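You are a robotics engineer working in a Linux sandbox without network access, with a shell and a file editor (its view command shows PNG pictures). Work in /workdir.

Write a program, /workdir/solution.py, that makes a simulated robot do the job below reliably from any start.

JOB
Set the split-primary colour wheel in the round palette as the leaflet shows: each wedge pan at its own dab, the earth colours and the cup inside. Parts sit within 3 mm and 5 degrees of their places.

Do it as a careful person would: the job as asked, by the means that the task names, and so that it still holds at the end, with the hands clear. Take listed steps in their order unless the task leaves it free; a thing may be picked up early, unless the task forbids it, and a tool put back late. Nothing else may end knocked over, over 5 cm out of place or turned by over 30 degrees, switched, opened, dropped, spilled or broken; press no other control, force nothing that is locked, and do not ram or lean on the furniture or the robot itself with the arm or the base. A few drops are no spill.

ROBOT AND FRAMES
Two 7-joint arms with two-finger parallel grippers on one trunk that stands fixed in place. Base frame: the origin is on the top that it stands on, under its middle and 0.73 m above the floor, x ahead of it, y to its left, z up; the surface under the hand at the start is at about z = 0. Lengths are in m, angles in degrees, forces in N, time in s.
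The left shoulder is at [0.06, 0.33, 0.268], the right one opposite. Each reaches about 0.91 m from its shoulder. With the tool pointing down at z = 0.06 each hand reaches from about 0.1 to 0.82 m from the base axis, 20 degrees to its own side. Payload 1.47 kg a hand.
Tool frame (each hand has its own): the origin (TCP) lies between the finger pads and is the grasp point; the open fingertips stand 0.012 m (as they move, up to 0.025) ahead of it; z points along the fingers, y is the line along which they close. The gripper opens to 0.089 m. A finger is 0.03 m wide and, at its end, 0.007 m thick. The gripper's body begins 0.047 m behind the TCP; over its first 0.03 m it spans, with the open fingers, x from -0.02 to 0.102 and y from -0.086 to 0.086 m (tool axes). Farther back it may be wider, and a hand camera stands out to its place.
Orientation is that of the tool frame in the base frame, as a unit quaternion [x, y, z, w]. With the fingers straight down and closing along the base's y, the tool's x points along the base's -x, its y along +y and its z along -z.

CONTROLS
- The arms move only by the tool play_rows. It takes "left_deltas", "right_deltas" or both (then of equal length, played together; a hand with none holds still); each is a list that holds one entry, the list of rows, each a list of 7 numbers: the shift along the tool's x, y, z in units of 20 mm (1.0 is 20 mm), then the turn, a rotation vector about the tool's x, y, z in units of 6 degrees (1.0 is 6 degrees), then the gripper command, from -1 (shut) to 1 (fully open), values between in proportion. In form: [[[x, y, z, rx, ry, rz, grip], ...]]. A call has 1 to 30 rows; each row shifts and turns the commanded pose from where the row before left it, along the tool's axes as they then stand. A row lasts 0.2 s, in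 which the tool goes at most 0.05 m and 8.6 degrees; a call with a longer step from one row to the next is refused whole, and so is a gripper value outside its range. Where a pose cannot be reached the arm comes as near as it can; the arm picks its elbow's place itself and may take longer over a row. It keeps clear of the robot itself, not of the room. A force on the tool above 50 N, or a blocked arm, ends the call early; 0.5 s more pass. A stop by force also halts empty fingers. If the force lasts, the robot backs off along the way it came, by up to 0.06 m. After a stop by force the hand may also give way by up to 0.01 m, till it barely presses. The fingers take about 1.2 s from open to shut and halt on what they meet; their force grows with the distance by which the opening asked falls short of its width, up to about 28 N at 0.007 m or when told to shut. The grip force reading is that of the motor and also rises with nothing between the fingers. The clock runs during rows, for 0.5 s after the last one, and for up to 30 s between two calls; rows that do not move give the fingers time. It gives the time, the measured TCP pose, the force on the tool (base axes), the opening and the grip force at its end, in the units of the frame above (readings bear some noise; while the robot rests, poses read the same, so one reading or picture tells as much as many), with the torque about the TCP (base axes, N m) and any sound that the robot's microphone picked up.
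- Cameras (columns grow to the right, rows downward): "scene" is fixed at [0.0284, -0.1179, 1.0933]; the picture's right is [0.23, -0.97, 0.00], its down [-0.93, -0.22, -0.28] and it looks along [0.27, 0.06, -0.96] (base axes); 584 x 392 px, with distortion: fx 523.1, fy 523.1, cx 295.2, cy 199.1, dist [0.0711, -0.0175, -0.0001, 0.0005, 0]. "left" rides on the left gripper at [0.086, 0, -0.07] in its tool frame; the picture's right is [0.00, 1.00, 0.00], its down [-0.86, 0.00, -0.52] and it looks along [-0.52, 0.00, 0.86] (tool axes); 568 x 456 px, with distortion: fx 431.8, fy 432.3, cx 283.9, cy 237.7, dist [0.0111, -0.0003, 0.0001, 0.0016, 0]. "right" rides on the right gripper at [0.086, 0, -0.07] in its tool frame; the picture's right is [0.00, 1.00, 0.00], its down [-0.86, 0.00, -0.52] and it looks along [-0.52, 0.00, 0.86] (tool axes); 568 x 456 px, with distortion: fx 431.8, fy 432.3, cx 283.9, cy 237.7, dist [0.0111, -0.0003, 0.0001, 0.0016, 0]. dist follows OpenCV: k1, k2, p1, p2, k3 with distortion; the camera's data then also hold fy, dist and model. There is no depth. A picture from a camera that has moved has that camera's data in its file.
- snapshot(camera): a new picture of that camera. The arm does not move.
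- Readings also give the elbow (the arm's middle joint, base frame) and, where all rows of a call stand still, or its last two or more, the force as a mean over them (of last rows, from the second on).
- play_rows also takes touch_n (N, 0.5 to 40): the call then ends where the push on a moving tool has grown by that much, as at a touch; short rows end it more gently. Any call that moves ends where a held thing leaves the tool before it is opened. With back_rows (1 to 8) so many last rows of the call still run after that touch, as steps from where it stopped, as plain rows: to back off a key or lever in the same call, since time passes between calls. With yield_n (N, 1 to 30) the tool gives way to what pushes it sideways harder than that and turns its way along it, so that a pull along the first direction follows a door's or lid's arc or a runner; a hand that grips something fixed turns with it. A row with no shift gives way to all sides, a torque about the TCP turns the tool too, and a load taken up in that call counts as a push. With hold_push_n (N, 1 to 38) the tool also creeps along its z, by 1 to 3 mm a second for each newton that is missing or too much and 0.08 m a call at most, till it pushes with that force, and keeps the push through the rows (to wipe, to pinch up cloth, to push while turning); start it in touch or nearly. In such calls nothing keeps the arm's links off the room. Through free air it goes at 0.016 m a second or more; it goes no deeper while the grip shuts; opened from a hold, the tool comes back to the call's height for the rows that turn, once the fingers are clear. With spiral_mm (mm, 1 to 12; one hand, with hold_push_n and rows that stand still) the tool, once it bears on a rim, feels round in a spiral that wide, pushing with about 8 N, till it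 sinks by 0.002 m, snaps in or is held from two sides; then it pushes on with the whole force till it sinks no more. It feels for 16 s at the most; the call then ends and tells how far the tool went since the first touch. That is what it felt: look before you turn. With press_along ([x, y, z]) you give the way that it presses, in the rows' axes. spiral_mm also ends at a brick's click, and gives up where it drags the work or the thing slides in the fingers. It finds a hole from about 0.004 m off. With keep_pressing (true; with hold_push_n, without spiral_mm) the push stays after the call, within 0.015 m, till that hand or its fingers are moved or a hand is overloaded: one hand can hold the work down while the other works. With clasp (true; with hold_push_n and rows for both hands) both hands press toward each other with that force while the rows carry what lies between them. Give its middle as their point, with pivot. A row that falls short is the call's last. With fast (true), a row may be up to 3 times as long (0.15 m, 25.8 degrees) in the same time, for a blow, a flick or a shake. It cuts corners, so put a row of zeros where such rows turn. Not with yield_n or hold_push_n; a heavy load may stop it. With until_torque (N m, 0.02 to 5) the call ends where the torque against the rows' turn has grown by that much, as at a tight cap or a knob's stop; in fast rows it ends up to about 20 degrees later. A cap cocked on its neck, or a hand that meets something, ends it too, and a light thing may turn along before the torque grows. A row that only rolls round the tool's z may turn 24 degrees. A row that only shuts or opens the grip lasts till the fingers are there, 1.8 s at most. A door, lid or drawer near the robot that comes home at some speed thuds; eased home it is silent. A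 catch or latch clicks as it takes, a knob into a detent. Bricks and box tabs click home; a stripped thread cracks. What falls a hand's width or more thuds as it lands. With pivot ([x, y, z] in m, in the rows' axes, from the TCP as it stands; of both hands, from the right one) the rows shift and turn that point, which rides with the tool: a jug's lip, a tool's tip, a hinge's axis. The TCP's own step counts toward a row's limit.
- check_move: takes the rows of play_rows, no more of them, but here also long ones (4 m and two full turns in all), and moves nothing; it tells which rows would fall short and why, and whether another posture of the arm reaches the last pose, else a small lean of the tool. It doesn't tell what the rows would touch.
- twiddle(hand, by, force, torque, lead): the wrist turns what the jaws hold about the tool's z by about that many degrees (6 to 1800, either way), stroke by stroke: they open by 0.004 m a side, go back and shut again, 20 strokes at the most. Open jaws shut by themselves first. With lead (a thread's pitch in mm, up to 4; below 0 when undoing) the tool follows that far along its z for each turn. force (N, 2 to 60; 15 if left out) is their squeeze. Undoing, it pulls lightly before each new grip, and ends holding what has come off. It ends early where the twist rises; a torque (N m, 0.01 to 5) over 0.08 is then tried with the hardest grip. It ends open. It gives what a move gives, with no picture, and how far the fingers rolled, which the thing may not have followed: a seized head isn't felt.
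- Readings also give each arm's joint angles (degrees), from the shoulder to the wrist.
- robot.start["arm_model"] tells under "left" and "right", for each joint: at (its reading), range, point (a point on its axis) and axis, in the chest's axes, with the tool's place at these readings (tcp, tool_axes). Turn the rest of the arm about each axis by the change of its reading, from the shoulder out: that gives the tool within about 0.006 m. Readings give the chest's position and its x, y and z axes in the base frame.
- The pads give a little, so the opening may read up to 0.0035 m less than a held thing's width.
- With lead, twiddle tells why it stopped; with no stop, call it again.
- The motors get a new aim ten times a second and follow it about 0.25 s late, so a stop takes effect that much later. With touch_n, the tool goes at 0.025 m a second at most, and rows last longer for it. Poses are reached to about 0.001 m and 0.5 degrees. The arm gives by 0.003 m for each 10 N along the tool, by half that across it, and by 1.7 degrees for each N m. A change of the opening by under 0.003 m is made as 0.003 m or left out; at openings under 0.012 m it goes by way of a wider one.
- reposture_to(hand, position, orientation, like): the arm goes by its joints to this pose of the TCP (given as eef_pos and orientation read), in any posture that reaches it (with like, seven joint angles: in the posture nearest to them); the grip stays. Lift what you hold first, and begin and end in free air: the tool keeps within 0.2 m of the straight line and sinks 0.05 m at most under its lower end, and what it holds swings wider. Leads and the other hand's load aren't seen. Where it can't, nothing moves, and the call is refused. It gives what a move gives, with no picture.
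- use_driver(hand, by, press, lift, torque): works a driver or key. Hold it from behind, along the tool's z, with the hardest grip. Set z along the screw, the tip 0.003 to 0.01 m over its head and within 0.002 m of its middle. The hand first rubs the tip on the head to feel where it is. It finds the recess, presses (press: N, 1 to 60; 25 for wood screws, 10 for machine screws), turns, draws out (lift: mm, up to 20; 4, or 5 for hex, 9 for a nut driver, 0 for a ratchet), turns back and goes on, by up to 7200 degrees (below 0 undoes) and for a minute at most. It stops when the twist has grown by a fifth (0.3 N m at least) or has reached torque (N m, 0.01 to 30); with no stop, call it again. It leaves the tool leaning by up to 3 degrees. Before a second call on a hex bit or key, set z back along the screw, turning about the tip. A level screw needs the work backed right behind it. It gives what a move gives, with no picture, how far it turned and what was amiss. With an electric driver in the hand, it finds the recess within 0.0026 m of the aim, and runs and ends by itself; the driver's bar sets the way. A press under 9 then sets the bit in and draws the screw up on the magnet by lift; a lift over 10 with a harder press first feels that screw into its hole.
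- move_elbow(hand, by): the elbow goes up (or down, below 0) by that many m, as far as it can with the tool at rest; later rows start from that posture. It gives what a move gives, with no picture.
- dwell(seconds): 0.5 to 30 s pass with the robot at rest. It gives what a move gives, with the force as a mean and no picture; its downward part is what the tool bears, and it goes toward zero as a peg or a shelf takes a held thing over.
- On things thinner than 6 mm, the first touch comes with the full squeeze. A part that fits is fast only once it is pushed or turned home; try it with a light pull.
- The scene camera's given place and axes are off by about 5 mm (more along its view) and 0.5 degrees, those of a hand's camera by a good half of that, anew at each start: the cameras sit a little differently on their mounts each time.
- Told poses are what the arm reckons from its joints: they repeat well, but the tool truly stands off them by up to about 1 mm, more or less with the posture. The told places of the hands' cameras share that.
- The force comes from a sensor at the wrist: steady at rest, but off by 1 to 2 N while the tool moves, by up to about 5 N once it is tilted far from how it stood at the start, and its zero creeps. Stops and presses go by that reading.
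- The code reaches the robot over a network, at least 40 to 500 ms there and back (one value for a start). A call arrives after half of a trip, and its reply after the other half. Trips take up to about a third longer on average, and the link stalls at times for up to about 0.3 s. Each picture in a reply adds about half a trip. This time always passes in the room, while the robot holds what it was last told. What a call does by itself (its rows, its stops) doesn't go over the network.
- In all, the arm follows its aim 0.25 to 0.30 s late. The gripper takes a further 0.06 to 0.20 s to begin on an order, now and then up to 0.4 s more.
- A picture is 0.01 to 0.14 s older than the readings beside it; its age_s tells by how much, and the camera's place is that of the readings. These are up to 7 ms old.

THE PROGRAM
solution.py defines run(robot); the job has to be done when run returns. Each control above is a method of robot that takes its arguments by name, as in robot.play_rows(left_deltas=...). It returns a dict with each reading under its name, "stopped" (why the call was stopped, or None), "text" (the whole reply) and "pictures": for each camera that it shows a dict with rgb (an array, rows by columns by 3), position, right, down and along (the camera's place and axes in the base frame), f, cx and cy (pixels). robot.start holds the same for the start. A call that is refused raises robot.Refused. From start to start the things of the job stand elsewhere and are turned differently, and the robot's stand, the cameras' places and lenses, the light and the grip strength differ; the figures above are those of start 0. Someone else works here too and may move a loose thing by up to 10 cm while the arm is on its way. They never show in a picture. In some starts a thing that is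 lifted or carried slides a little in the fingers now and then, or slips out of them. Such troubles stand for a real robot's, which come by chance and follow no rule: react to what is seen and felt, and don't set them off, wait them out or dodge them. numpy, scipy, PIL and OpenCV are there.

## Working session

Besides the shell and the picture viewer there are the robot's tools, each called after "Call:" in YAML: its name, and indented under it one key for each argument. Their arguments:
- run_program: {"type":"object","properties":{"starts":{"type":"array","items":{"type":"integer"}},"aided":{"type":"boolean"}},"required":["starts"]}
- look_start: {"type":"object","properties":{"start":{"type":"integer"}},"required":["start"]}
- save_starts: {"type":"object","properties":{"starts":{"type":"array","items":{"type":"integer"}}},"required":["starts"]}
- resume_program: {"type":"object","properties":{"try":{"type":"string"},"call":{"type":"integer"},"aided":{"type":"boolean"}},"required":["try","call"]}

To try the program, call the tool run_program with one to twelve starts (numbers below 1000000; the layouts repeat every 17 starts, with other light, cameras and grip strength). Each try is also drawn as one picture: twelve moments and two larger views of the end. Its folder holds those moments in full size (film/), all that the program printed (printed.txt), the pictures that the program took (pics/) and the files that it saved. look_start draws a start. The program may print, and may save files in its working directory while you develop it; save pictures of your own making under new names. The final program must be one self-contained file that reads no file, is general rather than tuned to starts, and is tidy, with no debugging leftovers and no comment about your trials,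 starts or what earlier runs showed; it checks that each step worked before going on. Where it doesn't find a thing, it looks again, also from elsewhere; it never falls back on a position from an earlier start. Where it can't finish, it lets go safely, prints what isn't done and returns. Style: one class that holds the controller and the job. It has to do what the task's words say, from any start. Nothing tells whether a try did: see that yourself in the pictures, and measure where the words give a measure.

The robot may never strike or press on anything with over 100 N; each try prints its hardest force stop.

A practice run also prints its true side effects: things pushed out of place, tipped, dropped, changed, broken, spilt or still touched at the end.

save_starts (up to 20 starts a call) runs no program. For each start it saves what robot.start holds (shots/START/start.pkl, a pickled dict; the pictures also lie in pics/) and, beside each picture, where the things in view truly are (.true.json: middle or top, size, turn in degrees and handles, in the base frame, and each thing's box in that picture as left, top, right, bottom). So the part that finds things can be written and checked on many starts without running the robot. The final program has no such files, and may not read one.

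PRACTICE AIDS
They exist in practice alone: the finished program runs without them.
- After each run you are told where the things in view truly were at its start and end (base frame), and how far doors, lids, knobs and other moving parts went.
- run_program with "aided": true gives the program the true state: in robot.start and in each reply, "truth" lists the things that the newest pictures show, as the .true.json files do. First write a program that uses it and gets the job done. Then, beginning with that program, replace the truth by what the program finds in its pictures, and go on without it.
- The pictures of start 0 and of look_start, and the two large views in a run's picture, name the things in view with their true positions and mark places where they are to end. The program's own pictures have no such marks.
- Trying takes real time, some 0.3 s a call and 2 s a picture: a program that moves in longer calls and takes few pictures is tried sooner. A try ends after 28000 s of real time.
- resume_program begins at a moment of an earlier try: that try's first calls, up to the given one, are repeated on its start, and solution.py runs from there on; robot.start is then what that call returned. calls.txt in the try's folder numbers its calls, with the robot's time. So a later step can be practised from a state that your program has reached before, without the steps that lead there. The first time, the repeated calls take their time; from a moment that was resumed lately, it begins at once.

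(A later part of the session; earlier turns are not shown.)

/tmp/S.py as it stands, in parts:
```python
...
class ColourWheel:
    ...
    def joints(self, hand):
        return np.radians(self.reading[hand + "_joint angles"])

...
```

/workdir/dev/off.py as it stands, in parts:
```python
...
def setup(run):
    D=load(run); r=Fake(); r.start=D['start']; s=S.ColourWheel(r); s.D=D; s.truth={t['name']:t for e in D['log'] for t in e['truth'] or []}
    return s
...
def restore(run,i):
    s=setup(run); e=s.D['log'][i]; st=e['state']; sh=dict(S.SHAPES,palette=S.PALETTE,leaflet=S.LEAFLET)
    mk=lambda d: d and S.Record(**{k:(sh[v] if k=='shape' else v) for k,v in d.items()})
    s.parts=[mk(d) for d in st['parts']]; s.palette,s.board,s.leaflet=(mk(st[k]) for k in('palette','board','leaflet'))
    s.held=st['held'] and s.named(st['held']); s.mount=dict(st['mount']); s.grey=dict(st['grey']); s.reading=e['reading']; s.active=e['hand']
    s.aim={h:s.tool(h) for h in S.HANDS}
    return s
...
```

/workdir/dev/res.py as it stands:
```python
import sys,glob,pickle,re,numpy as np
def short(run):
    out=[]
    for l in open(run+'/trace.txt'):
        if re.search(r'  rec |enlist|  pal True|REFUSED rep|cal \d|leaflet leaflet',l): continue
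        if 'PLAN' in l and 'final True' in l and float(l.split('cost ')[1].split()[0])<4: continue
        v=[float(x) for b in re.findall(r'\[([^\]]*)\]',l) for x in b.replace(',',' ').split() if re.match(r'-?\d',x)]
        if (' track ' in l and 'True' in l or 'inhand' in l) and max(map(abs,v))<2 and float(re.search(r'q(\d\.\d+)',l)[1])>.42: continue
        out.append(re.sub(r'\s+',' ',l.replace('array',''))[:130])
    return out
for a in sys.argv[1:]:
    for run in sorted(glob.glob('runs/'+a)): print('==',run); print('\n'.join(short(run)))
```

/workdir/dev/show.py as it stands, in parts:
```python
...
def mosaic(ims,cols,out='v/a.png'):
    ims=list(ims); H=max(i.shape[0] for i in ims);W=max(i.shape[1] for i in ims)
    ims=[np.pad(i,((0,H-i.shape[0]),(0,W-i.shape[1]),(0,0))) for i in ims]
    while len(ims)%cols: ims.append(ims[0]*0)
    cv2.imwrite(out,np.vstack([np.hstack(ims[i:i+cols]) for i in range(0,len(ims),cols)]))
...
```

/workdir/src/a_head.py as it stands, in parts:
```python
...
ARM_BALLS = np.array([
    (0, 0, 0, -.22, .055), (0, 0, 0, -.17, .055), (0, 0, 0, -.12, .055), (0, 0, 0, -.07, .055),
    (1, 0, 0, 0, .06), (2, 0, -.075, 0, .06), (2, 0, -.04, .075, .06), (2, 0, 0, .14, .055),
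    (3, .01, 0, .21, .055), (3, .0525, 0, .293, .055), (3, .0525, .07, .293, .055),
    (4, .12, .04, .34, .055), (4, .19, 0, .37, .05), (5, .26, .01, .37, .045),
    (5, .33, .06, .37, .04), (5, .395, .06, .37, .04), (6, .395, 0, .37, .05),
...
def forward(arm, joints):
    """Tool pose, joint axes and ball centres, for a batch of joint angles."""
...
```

Call:
run_program:
  starts: [1,11,2,5,12,13]
  aided: true

```text
start 1: the program ran to its end; ended at 751 s after 494 calls; force stops 0; side effects: none; picture: runs/015_start1/film.png
truly, at the start (base frame, m): scarlet wedge pan middle [0.364, 0.3, 0.022], turned 27.0 degrees; mixed orange wedge pan middle [0.227, -0.277, 0.022], turned 128.0 degrees; gamboge wedge pan middle [0.403, 0.109, 0.022], turned 130.0 degrees; lemon yellow wedge pan middle [0.316, -0.418, 0.022], turned 178.0 degrees; phthalo blue wedge pan middle [0.427, -0.497, 0.022], turned 77.0 degrees; ultramarine wedge pan middle [0.34, 0.193, 0.022], turned -3.0 degrees; mixed violet wedge pan middle [0.398, -0.291, 0.022], turned -80.0 degrees; permanent rose wedge pan middle [0.188, -0.493, 0.018], turned 60.0 degrees; yellow ochre round pan middle [0.34, 0.105, 0.022], turned -90.0 degrees; red sienna round pan middle [0.177, -0.376, 0.015], turned -91.0 degrees; raw umber round pan middle [0.438, 0.234, 0.022], turned 91.0 degrees; sap green round pan middle [0.287, -0.552, 0.015], turned -1.0 degrees; indigo round pan middle [0.26, 0.232, 0.022], turned -134.0 degrees; cool grey round pan middle [0.34, -0.295, 0.022], turned -90.0 degrees; steel dipper cup middle [0.468, -0.414, 0.032], turned 86.0 degrees; colour wheel leaflet middle [0.608, -0.168, 0.133], turned -90.0 degrees
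truly, at the end (base frame, m): scarlet wedge pan middle [0.429, -0.127, 0.03], turned -110.0 degrees; mixed orange wedge pan middle [0.387, -0.177, 0.03], turned -150.0 degrees; gamboge wedge pan middle [0.324, -0.188, 0.03], turned 170.0 degrees; lemon yellow wedge pan middle [0.267, -0.155, 0.03], turned 130.0 degrees; mixed green wedge pan middle [0.246, -0.094, 0.03], turned 90.0 degrees; phthalo blue wedge pan middle [0.268, -0.034, 0.03], turned 50.0 degrees; ultramarine wedge pan middle [0.324, -0.002, 0.03], turned 10.0 degrees; mixed violet wedge pan middle [0.388, -0.013, 0.03], turned -30.0 degrees; permanent rose wedge pan middle [0.429, -0.063, 0.03], turned -70.0 degrees; yellow ochre round pan middle [0.382, -0.119, 0.03], turned -91.0 degrees; red sienna round pan middle [0.34, -0.143, 0.03], turned 52.0 degrees; raw umber round pan middle [0.298, -0.119, 0.03], turned 91.0 degrees; sap green round pan middle [0.298, -0.071, 0.03], turned 42.0 degrees; indigo round pan middle [0.341, -0.047, 0.03], turned -120.0 degrees; cool grey round pan middle [0.382, -0.071, 0.03], turned -77.0 degrees; steel dipper cup middle [0.34, -0.095, 0.04], turned 130.0 degrees
The colour wheel is set.

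pics 87 cpu 55

start 11: the program crashed; ended at 876 s after 484 calls; force stops 0; side effects: none; picture: runs/015_start11/film.png
truly, at the start (base frame, m): scarlet wedge pan middle [0.338, 0.457, 0.022], turned -26.0 degrees; mixed orange wedge pan middle [0.188, -0.108, 0.019], turned 15.0 degrees; gamboge wedge pan middle [0.412, 0.245, 0.022], turned -133.0 degrees; lemon yellow wedge pan middle [0.384, -0.206, 0.022], turned -154.0 degrees; mixed green wedge pan middle [0.172, 0.298, 0.016], turned 87.0 degrees; phthalo blue wedge pan middle [0.419, -0.363, 0.022], turned 123.0 degrees; ultramarine wedge pan middle [0.308, 0.362, 0.022], turned 99.0 degrees; mixed violet wedge pan middle [0.458, -0.13, 0.022], turned -92.0 degrees; permanent rose wedge pan middle [0.214, -0.342, 0.022], turned 46.0 degrees; yellow ochre round pan middle [0.334, 0.219, 0.022], turned 179.0 degrees; red sienna round pan middle [0.226, -0.166, 0.022], turned -14.0 degrees; raw umber round pan middle [0.474, 0.395, 0.022], turned 31.0 degrees; sap green round pan middle [0.317, -0.357, 0.022], turned 167.0 degrees; indigo round pan middle [0.234, 0.383, 0.022], turned -38.0 degrees; cool grey round pan middle [0.378, -0.108, 0.022], turned -40.0 degrees; steel dipper cup middle [0.534, -0.205, 0.018], turned 100.0 degrees
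truly, at the end (base frame, m): scarlet wedge pan middle [0.429, 0.022, 0.03], turned -110.0 degrees; mixed orange wedge pan middle [0.188, -0.108, 0.019], turned 15.0 degrees; gamboge wedge pan middle [0.324, -0.038, 0.03], turned 170.0 degrees; lemon yellow wedge pan middle [0.268, -0.006, 0.03], turned 130.0 degrees; mixed green wedge pan middle [0.154, 0.304, 0.016], turned 104.0 degrees; phthalo blue wedge pan middle [0.268, 0.116, 0.03], turned 50.0 degrees; ultramarine wedge pan middle [0.324, 0.148, 0.03], turned 10.0 degrees; mixed violet wedge pan middle [0.387, 0.137, 0.03], turned -30.0 degrees; permanent rose wedge pan middle [0.429, 0.087, 0.03], turned -70.0 degrees; yellow ochre round pan middle [0.382, 0.031, 0.03], turned -169.0 degrees; red sienna round pan middle [0.34, 0.006, 0.03], turned -29.0 degrees; raw umber round pan middle [0.298, 0.031, 0.03], turned 31.0 degrees; sap green round pan middle [0.298, 0.079, 0.03], turned 169.0 degrees; indigo round pan middle [0.34, 0.103, 0.03], turned -53.0 degrees; cool grey round pan middle [0.382, 0.079, 0.03], turned -43.0 degrees; steel dipper cup middle [0.34, 0.055, 0.04], turned -76.0 degrees

pics 87 cpu 118
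Traceback (most recent call last):
  File "solution.py", line 1561, in run
    try: s.run()
         ~~~~~^^
  File "solution.py", line 1492, in run
    self.work()
    ~~~~~~~~~^^
  File "solution.py", line 1476, in work
    self.set(name)
    ~~~~~~~~^^^^^^
  File "solution.py", line 1422, in set
    self.handle(part)
    ~~~~~~~~~~~^^^^^^
  File "solution.py", line 1385, in handle
    self.shove(part, shove)
    ~~~~~~~~~~^^^^^^^^^^^^^
  File "solution.py", line 1268, in shove
    if self.approach(part, plan) and self.in_reach(hand, plan.way[2], plan.rot):
       ~~~~~~~~~~~~~^^^^^^^^^^^^
  File "solution.py", line 1260, in approach
    if self.track([self.snap(plan.hand)], part):
                   ~~~~~~~~~^^^^^^^^^^^
  File "solution.py", line 850, in snap
    picture = self.robot.snapshot(camera=hand)["pictures"][hand]
              ~~~~~~~~~~~~~~~~~~~^^^^^^^^^^^^^
  File "solution.py", line 1526, in call
    tag = [x.name for x in traceback.extract_stack() if x.name in ('find_palette', 'take_stock', 'survey', 'inspect', 'pick', 'seat', 'confirm', 'hunt', 'review', 'set_down')][-1]
          ~~~~~~~~~~~~~~~~~~~~~~~~~~~~~~~~~~~~~~~~~~~~~~~~~~~~~~~~~~~~~~~~~~~~~~~~~~~~~~~~~~~~~~~~~~~~~~~~~~~~~~~~~~~~~~~~~~~~~~~~~~~~~~~~~~~~~~~~~~~~~~~~~~~~~~~~~~~~~~~~~~~~~^^^^
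IndexError: list index out of range

start 2: the program ran to its end; ended at 444 s after 256 calls; force stops 0; side effects: none; picture: runs/015_start2/film.png
truly, at the start (base frame, m): scarlet wedge pan middle [0.318, 0.22, 0.022], turned 86.0 degrees; gamboge wedge pan middle [0.371, 0.023, 0.022], turned 27.0 degrees; lemon yellow wedge pan middle [0.303, -0.456, 0.022], turned -152.0 degrees; mixed green wedge pan middle [0.214, 0.029, 0.022], turned -176.0 degrees; phthalo blue wedge pan middle [0.417, -0.497, 0.022], turned -17.0 degrees; ultramarine wedge pan middle [0.258, 0.145, 0.022], turned -82.0 degrees; mixed violet wedge pan middle [0.384, -0.331, 0.022], turned 173.0 degrees; permanent rose wedge pan middle [0.151, -0.543, 0.022], turned -20.0 degrees; yellow ochre round pan middle [0.29, 0.055, 0.022], turned -90.0 degrees; red sienna round pan middle [0.204, -0.472, 0.022], turned 174.0 degrees; raw umber round pan middle [0.452, 0.198, 0.015], turned 90.0 degrees; sap green round pan middle [0.253, -0.554, 0.022], turned -93.0 degrees; indigo round pan middle [0.124, 0.144, 0.015], turned 87.0 degrees; cool grey round pan middle [0.29, -0.345, 0.022], turned -90.0 degrees; steel dipper cup middle [0.395, -0.388, 0.032], turned 23.0 degrees; colour wheel leaflet middle [0.552, -0.164, 0.133], turned -88.0 degrees
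truly, at the end (base frame, m): scarlet wedge pan middle [0.318, 0.22, 0.022], turned 87.0 degrees; mixed orange wedge pan middle [0.229, -0.351, 0.022], turned 53.0 degrees; gamboge wedge pan middle [0.371, 0.023, 0.022], turned 27.0 degrees; lemon yellow wedge pan middle [0.303, -0.456, 0.022], turned -152.0 degrees; mixed green wedge pan middle [0.214, 0.029, 0.022], turned -176.0 degrees; phthalo blue wedge pan middle [0.417, -0.497, 0.022], turned -17.0 degrees; ultramarine wedge pan middle [0.258, 0.145, 0.022], turned -82.0 degrees; mixed violet wedge pan middle [0.384, -0.331, 0.022], turned 173.0 degrees; permanent rose wedge pan middle [0.151, -0.543, 0.022], turned -20.0 degrees; yellow ochre round pan middle [0.333, -0.169, 0.03], turned -120.0 degrees; red sienna round pan middle [0.29, -0.194, 0.03], turned -117.0 degrees; raw umber round pan middle [0.248, -0.17, 0.03], turned 138.0 degrees; sap green round pan middle [0.253, -0.554, 0.022], turned -93.0 degrees; indigo round pan middle [0.294, 0.15, 0.022], turned -123.0 degrees; cool grey round pan middle [0.332, -0.12, 0.03], turned -76.0 degrees; steel dipper cup middle [0.395, -0.388, 0.032], turned 23.0 degrees
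Stopped: there is no free spot for the indigo
Not done: indigo, sap green, steel cup, permanent rose, scarlet, lemon yellow, gamboge, phthalo blue, ultramarine, mixed violet, mixed green, mixed orange

pics 49 cpu 53

start 5: the program ran to its end; ended at 818 s after 506 calls; force stops 0; side effects: none; picture: runs/015_start5/film.png
truly, at the start (base frame, m): scarlet wedge pan middle [0.354, 0.42, 0.022], turned -106.0 degrees; mixed orange wedge pan middle [0.233, -0.122, 0.022], turned -134.0 degrees; gamboge wedge pan middle [0.39, 0.234, 0.022], turned 98.0 degrees; lemon yellow wedge pan middle [0.36, -0.277, 0.022], turned 177.0 degrees; mixed green wedge pan middle [0.234, 0.281, 0.022], turned -145.0 degrees; phthalo blue wedge pan middle [0.429, -0.374, 0.022], turned 136.0 degrees; ultramarine wedge pan middle [0.34, 0.343, 0.022], turned -3.0 degrees; mixed violet wedge pan middle [0.465, -0.164, 0.022], turned -106.0 degrees; permanent rose wedge pan middle [0.206, -0.325, 0.022], turned -149.0 degrees; yellow ochre round pan middle [0.34, 0.255, 0.022], turned -90.0 degrees; red sienna round pan middle [0.188, -0.205, 0.016], turned 63.0 degrees; raw umber round pan middle [0.423, 0.382, 0.022], turned 118.0 degrees; sap green round pan middle [0.348, -0.397, 0.015], turned -1.0 degrees; indigo round pan middle [0.163, 0.394, 0.01], turned 105.0 degrees; cool grey round pan middle [0.355, -0.104, 0.022], turned -160.0 degrees; steel dipper cup middle [0.474, -0.242, 0.032], turned -109.0 degrees
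truly, at the end (base frame, m): scarlet wedge pan middle [0.429, 0.022, 0.03], turned -110.0 degrees; mixed orange wedge pan middle [0.387, -0.026, 0.03], turned -150.0 degrees; gamboge wedge pan middle [0.323, -0.038, 0.03], turned 170.0 degrees; lemon yellow wedge pan middle [0.267, -0.005, 0.03], turned 130.0 degrees; mixed green wedge pan middle [0.245, 0.055, 0.03], turned 90.0 degrees; phthalo blue wedge pan middle [0.268, 0.116, 0.03], turned 50.0 degrees; ultramarine wedge pan middle [0.323, 0.148, 0.03], turned 10.0 degrees; mixed violet wedge pan middle [0.387, 0.137, 0.03], turned -30.0 degrees; permanent rose wedge pan middle [0.428, 0.088, 0.03], turned -70.0 degrees; yellow ochre round pan middle [0.382, 0.031, 0.03], turned -104.0 degrees; red sienna round pan middle [0.34, 0.007, 0.03], turned 72.0 degrees; raw umber round pan middle [0.298, 0.031, 0.03], turned 119.0 degrees; sap green round pan middle [0.298, 0.08, 0.03], turned 30.0 degrees; indigo round pan middle [0.34, 0.104, 0.03], turned -18.0 degrees; cool grey round pan middle [0.382, 0.079, 0.03], turned -117.0 degrees; steel dipper cup middle [0.34, 0.056, 0.04], turned -51.0 degrees
The colour wheel is set.

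pics 86 cpu 58

start 12: the program ran to its end; ended at 803 s after 479 calls; force stops 0; side effects: none; picture: runs/015_start12/film.png
truly, at the start (base frame, m): scarlet wedge pan middle [0.313, 0.328, 0.022], turned -45.0 degrees; mixed orange wedge pan middle [0.292, -0.241, 0.022], turned -92.0 degrees; gamboge wedge pan middle [0.414, 0.173, 0.022], turned -169.0 degrees; lemon yellow wedge pan middle [0.395, -0.342, 0.022], turned -94.0 degrees; mixed green wedge pan middle [0.226, 0.167, 0.022], turned 15.0 degrees; phthalo blue wedge pan middle [0.475, -0.436, 0.022], turned 102.0 degrees; ultramarine wedge pan middle [0.34, 0.243, 0.022], turned -3.0 degrees; mixed violet wedge pan middle [0.447, -0.225, 0.022], turned 87.0 degrees; permanent rose wedge pan middle [0.268, -0.472, 0.022], turned -97.0 degrees; yellow ochre round pan middle [0.34, 0.155, 0.022], turned -90.0 degrees; red sienna round pan middle [0.175, -0.306, 0.015], turned -87.0 degrees; raw umber round pan middle [0.427, 0.295, 0.022], turned 3.0 degrees; sap green round pan middle [0.35, -0.459, 0.022], turned 21.0 degrees; indigo round pan middle [0.184, 0.274, 0.01], turned 101.0 degrees; cool grey round pan middle [0.364, -0.219, 0.022], turned 112.0 degrees; steel dipper cup middle [0.455, -0.302, 0.032], turned 35.0 degrees
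truly, at the end (base frame, m): scarlet wedge pan middle [0.429, -0.078, 0.03], turned -110.0 degrees; mixed orange wedge pan middle [0.387, -0.127, 0.03], turned -150.0 degrees; gamboge wedge pan middle [0.324, -0.139, 0.03], turned 170.0 degrees; lemon yellow wedge pan middle [0.267, -0.105, 0.03], turned 130.0 degrees; mixed green wedge pan middle [0.245, -0.045, 0.03], turned 90.0 degrees; phthalo blue wedge pan middle [0.268, 0.016, 0.03], turned 50.0 degrees; ultramarine wedge pan middle [0.323, 0.048, 0.03], turned 10.0 degrees; mixed violet wedge pan middle [0.387, 0.037, 0.03], turned -30.0 degrees; permanent rose wedge pan middle [0.428, -0.012, 0.03], turned -70.0 degrees; yellow ochre round pan middle [0.382, -0.069, 0.03], turned -91.0 degrees; red sienna round pan middle [0.34, -0.094, 0.03], turned 43.0 degrees; raw umber round pan middle [0.298, -0.069, 0.03], turned 4.0 degrees; sap green round pan middle [0.298, -0.021, 0.03], turned 168.0 degrees; indigo round pan middle [0.34, 0.004, 0.03], turned 85.0 degrees; cool grey round pan middle [0.382, -0.021, 0.03], turned 157.0 degrees; steel dipper cup middle [0.339, -0.045, 0.04], turned 109.0 degrees
The colour wheel is set.

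pics 81 cpu 54

start 13: the program ran to its end; ended at 771 s after 519 calls; force stops 0; side effects: none; picture: runs/015_start13/film.png
truly, at the start (base frame, m): scarlet wedge pan middle [0.309, 0.399, 0.022], turned 78.0 degrees; mixed orange wedge pan middle [0.19, -0.163, 0.019], turned 30.0 degrees; gamboge wedge pan middle [0.432, 0.255, 0.022], turned 169.0 degrees; lemon yellow wedge pan middle [0.296, -0.224, 0.022], turned -40.0 degrees; mixed green wedge pan middle [0.281, 0.246, 0.022], turned 135.0 degrees; phthalo blue wedge pan middle [0.464, -0.338, 0.022], turned 27.0 degrees; ultramarine wedge pan middle [0.377, 0.359, 0.022], turned -79.0 degrees; mixed violet wedge pan middle [0.407, -0.13, 0.022], turned 171.0 degrees; permanent rose wedge pan middle [0.212, -0.333, 0.022], turned 77.0 degrees; yellow ochre round pan middle [0.356, 0.234, 0.022], turned -59.0 degrees; red sienna round pan middle [0.223, -0.255, 0.022], turned 5.0 degrees; raw umber round pan middle [0.493, 0.378, 0.015], turned 35.0 degrees; sap green round pan middle [0.308, -0.396, 0.015], turned 178.0 degrees; indigo round pan middle [0.186, 0.364, 0.015], turned 86.0 degrees; cool grey round pan middle [0.33, -0.115, 0.022], turned -174.0 degrees; steel dipper cup middle [0.449, -0.243, 0.032], turned 36.0 degrees
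truly, at the end (base frame, m): scarlet wedge pan middle [0.429, 0.022, 0.03], turned -110.0 degrees; mixed orange wedge pan middle [0.388, -0.027, 0.03], turned -150.0 degrees; gamboge wedge pan middle [0.324, -0.039, 0.03], turned 170.0 degrees; lemon yellow wedge pan middle [0.268, -0.005, 0.03], turned 130.0 degrees; mixed green wedge pan middle [0.246, 0.056, 0.03], turned 90.0 degrees; phthalo blue wedge pan middle [0.268, 0.115, 0.03], turned 50.0 degrees; ultramarine wedge pan middle [0.323, 0.148, 0.03], turned 10.0 degrees; mixed violet wedge pan middle [0.388, 0.136, 0.03], turned -30.0 degrees; permanent rose wedge pan middle [0.429, 0.087, 0.03], turned -70.0 degrees; yellow ochre round pan middle [0.382, 0.03, 0.03], turned -60.0 degrees; red sienna round pan middle [0.341, 0.006, 0.03], turned 123.0 degrees; raw umber round pan middle [0.298, 0.031, 0.03], turned -73.0 degrees; sap green round pan middle [0.298, 0.079, 0.03], turned 122.0 degrees; indigo round pan middle [0.34, 0.103, 0.03], turned -79.0 degrees; cool grey round pan middle [0.382, 0.079, 0.03], turned -130.0 degrees; steel dipper cup middle [0.34, 0.056, 0.04], turned 110.0 degrees
The colour wheel is set.

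pics 87 cpu 58
```

```bash
cd /workdir; for r in runs/015*; do python dev/res.py $(basename $r) | grep -v " spot " | head -22; done
```

```text
== runs/015_start1
 193 #30 PLAN red sienna 91.2 right final False cost 17.9 w 0.020 open 0.025 tooltilt 30 up [0.3 0.6 0.7] cpu 2.0 
 225 #31 forget red sienna set_down 
 356 #46 PLAN sap green 91.1 right final False cost 12.4 w 0.030 open 0.046 tooltilt 31 up [0. 0. 1.] cpu 1.1 
 386 #47 forget sap green set_down 
 457 #56 PLAN permanent rose 17.3 right final True cost 4.2 w 0.031 open 0.047 tooltilt 17 up [0. 0. 1.] cpu 0.2 
== runs/015_start11
 265 #32 inhand q0.41 free 0.46 d0.2 [0. 0. 0.] [0. 0. 0.] 0.0296 
 295 #35 inhand q0.33 free 0.42 d0.4 [0. 0. 0.] [0. 0. 0.] 0.0299 
 327 #38 inhand q0.33 free 0.41 d0.4 [0. 0. 0.] [0. 0. 0.] 0.0292 
 409 #44 inhand q0.41 free 0.44 d0.9 [0. 0. 0.] [0. 0. 0.] 0.0299 
 420 #45 PLAN steel cup 89.2 right final False cost 16.7 w 0.036 open 0.041 tooltilt 15 up [-0.1 0.5 0.9] cpu 0.5 
 453 #46 forget steel cup set_down 
 649 #65 track phthalo blue False q0.08 free 0.06 moved [-0.7 -1.4 0. ] 
 649 #65 forget phthalo blue approach 
 649 #65 NO PICK phthalo blue 0.0473 
 770 #77 PLAN mixed green 86.2 left final False cost 30.7 w 0.072 open 0.088 tooltilt 41 up [-0.3 0. 1. ] cpu 0.5 
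 789 #78 STOP play_rows 447 stopped in row 3 (left hand): the held thing left the tool; the commanded pose is now the measured one
 790 #78 forget mixed green still_held 
 790 #78 NO PICK mixed green 0.0411 
 837 #86 PLAN mixed green 90.6 None cpu 0.7 
 837 #86 SHOVE mixed green ('left', ([142.6, 247. , 31.6, 165.6, 302.5, 31.6]), 30.0) cpu 50.2 
== runs/015_start12
 192 #25 PLAN red sienna 88.3 right final False cost 18.1 w 0.020 open 0.029 tooltilt 60 up [-0.6 0.3 0.7] cpu 2.4 
 236 #26 forget red sienna set_down 
 336 #37 inhand q0.42 free 0.42 d0.9 [0. 0. 0.] [0. 0. 0.] 0.0297 
 347 #38 PLAN indigo 0.0 left final True cost 5.9 w 0.030 open 0.046 tooltilt 0 up [0. 0. 1.] cpu 1.1 
 550 #55 lower seat short 3.7 [-0.1 -0.3 0.8] 
 562 #56 lower seat short 4.5 [ 0.4 -0.1 0.4] 
 572 #57 lower seat short 5.8 [ 0. -0.3 1.2] 
== runs/015_start13
 144 #23 track raw umber True q0.80 free 0.80 moved [-2.2 0.9 0. ] 
 167 #24 lower seat short 3.0 [-0.5 0.4 0.5] 
 236 #31 inhand q0.33 free 0.40 d0.5 [0. 0. 0.] [0. 0. 0.] 0.0296 
 262 #34 inhand q0.39 free 0.43 d0.7 [0. 0. 0.] [0. 0. 0.] 0.03 
 271 #35 PLAN indigo 31.9 left final False cost 14.4 w 0.030 open 0.046 tooltilt 35 up [-0.1 0.2 1. ] cpu 4.7 
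 300 #36 forget indigo set_down 
 343 #42 PLAN sap green 91.8 right final False cost 12.4 w 0.030 open 0.046 tooltilt 17 up [0. 0.3 1. ] cpu 0.7 
 371 #43 forget sap green set_down 
 402 #48 inhand q0.38 free 0.41 d0.4 [0. 0. 0.] [0. 0. 0.] 0.0296 
 438 #52 PLAN permanent rose 0.0 right final False cost 11.9 w 0.031 open 0.047 tooltilt 30 up [0. 0. 1.] cpu 1.4 
 461 #53 forget permanent rose set_down 
 551 #64 inhand q0.69 free 0.71 d1.4 [-2.2 -0.1 0.8] [-0. -0.5 -0. ] 0.0308 
 738 #82 inhand q0.33 free 0.60 d1.5 [-1. 0.8 -0. ] [ 0.1 -1.2 0.1] 0.0308 
 745 #82 lower seat short 4.3 [-0.7 -0.6 0.5] 
== runs/015_start2
 172 #27 PLAN raw umber 91.7 left final False cost 12.6 w 0.030 open 0.046 tooltilt 17 up [0. 0.3 1. ] cpu 0.3 
 211 #28 forget raw umber set_down 
 251 #33 inhand q0.42 free 0.43 d0.3 [0. 0. 0.] [0. 0. 0.] 0.03 
 261 #34 PLAN red sienna 0.0 right final False cost 11.8 w 0.030 open 0.046 tooltilt 15 up [0. 0. 1.] cpu 3.8 
 294 #35 forget red sienna set_down 
 358 #43 inhand q0.34 free 0.49 d0.4 [-0.2 -0.2 -0.6] [-0. -2.4 -0. ] 0.0295 
 386 #46 inhand q0.32 free 0.47 d0.0 [ 0.3 0. -1.1] [ 0. -2. 0.] 0.03 
 396 #47 PLAN indigo 91.7 left final False cost 13.2 w 0.030 open 0.046 tooltilt 32 up [0. 0. 1.] cpu 0.3 
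 420 #48 STOP reposture_to 246 stopped (left hand): the arm was blocked (upper arm on something outside); the commanded pose is no
 422 #48 NO TRAVEL left [ 6. 27. 0. 115. 39. 89. -153.] 
 425 #48 STOP reposture_to 248 stopped (left hand): the arm was blocked (upper arm on something outside); the commanded pose is no
 427 #48 NO TRAVEL left [ -12. 26. 0. 117. 55. 78. -146.] 
 427 #48 STOP reposture_to 249 stopped (left hand): the arm was blocked (forearm on something outside); the commanded pose is now 
 430 #48 NO TRAVEL left [ 16. 30. 0. 109. -20. 98. 165.] 
 430 #48 STOP reposture_to 250 stopped (left hand): the arm was blocked (forearm on something outside); the commanded pose is now 
 432 #48 NO TRAVEL left [ 21. 30. 0. 111. -48. 84. 147.] 
 438 #48 lower finish short 40.2 [0.2 0.1 0.8] 
== runs/015_start5
 249 #30 inhand q0.41 free 0.44 d0.4 [0. 0. 0.] [0. 0. 0.] 0.0297 
 278 #33 inhand q0.33 free 0.41 d0.4 [0. 0. 0.] [0. 0. 0.] 0.0293 
 289 #34 PLAN indigo 0.0 left final False cost 11.7 w 0.030 open 0.046 tooltilt 30 up [0. 0. 1.] cpu 2.8 
 316 #35 forget indigo set_down 
 363 #41 PLAN sap green 92.0 right final False cost 12.4 w 0.030 open 0.046 tooltilt 32 up [0. 0. 1.] cpu 0.8 
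 395 #42 forget sap green set_down 
 471 #51 PLAN permanent rose 0.0 right final False cost 11.7 w 0.031 open 0.047 tooltilt 30 up [0. 0. 1.] cpu 1.1 
 497 #52 forget permanent rose set_down 
```

```bash
cd /workdir && ls runs/015_start2/film; grep -A12 "PLAN indigo" runs/015_start2/trace.txt | cut -c1-220; sed -n 238,251p runs/015_start2/calls.txt | tr '\n' ';'; cat > t5.py <<'E'
from dev.off import *
s=restore('015_start2',48); arm=s.arms['left']; print(arm.point[0], s.board.pos); q0=s.joints('left'); print(np.degrees(q0))
B=S.forward(arm,q0).balls[0]; print((B[:,1]+S.ARM_BALLS[:,4]).round(3))
B=S.forward(arm,np.radians([6,27,0,115,39,89,-153])).balls[0]; print((B[:,1]+S.ARM_BALLS[:,4]).round(3))
for R in ('015_start2','007_start6','008_start2'):
    s=setup(R); arm=s.arms['left']; Q=np.radians([e['reading']['left_joint angles'] for e in s.D['log']]); B=S.forward(arm,Q).balls[...,1]+S.ARM_BALLS[:,4]; print(R,arm.point[0],B.max().round(3),B.max(0).argmax())
import cv2
f=sorted(glob.glob('runs/015_start2/film/*.png')); mosaic([cv2.imread(x) for x in f[-2:]],2)
E
python t5.py
```

```text
00_0s.png
01_27s.png
02_50s.png
03_75s.png
04_96s.png
05_125s.png
06_148s.png
07_196s.png
08_244s.png
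09_309s.png
10_365s.png
11_444s.png
 396 #47 PLAN indigo 91.7 left final False cost 13.2 w 0.030 open 0.046 tooltilt 32 up [0. 0. 1.] cpu 0.3
 411 #48   track indigo True q0.60 free 0.60 moved [-0. -0.  0.]
 420 #48   spot (array([394.4, 137.6,  40.3]), 60.0, array([   6.,   27.,    0.,  115.,   39.,   89., -153.]))
 420 #48 STOP reposture_to 246 stopped (left hand): the arm was blocked (upper arm on something outside); the commanded pose is now the measured one [0.1223, 0.151, 0.1135]
 422 #48 NO TRAVEL left [   6.   27.    0.  115.   39.   89. -153.]
 422 #48   spot (array([503.9, 233.6,  28.3]), 60.0, array([ -12.,   26.,    0.,  117.,   55.,   78., -146.]))
 425 #48 STOP reposture_to 248 stopped (left hand): the arm was blocked (upper arm on something outside); the commanded pose is now the measured one [0.1608, 0.1354, 0.1138]
 427 #48 NO TRAVEL left [ -12.   26.    0.  117.   55.   78. -146.]
 427 #48   spot (array([394.7, 324.4,  28.3]), 60.0, array([ 16.,  30.,   0., 109., -20.,  98., 165.]))
 427 #48 STOP reposture_to 249 stopped (left hand): the arm was blocked (forearm on something outside); the commanded pose is now the measured one [0.2697, 0.1693, 0.16]
 430 #48 NO TRAVEL left [ 16.  30.   0. 109. -20.  98. 165.]
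 430 #48   spot (array([504. , 348.1,  28.3]), 60.0, array([ 21.,  30.,   0., 111., -48.,  84., 147.]))
 430 #48 STOP reposture_to 250 stopped (left hand): the arm was blocked (forearm on something outside); the commanded pose is now the measured one [0.273, 0.1701, 0.1592]
238 409.6 s reposture_to;239 410.8 s dwell;240 410.9 s snapshot;241 411.2 s check_move;242 413.1 s play_rows;243 415.6 s play_rows;244 417.4 s play_rows;245 419.5 s play_rows;246 422.4 s reposture_to;247 425.2 s reposture_to;248 426.7 s reposture_to;249 430.1 s reposture_to;250 431.6 s reposture_to;251 436.2 s play_rows;[0.06  0.33  0.268] [ 0.29  -0.144  0.   ]
[136.9 -53.1 -30.1 176.4 -52.4  79.4 -38.9]
[0.385 0.385 0.385 0.385 0.39  0.445 0.46  0.461 0.493 0.507 0.477 0.418 0.368 0.314 0.227 0.189 0.247 0.202 0.195]
[0.385 0.385 0.385 0.385 0.39  0.315 0.347 0.378 0.374 0.366 0.436 0.398 0.346 0.344 0.376 0.372 0.332 0.328 0.29 ]
015_start2 [0.06  0.33  0.268] 0.507 9
007_start6 [0.06  0.33  0.268] 0.456 10
008_start2 [0.06  0.33  0.268] 0.494 10
```

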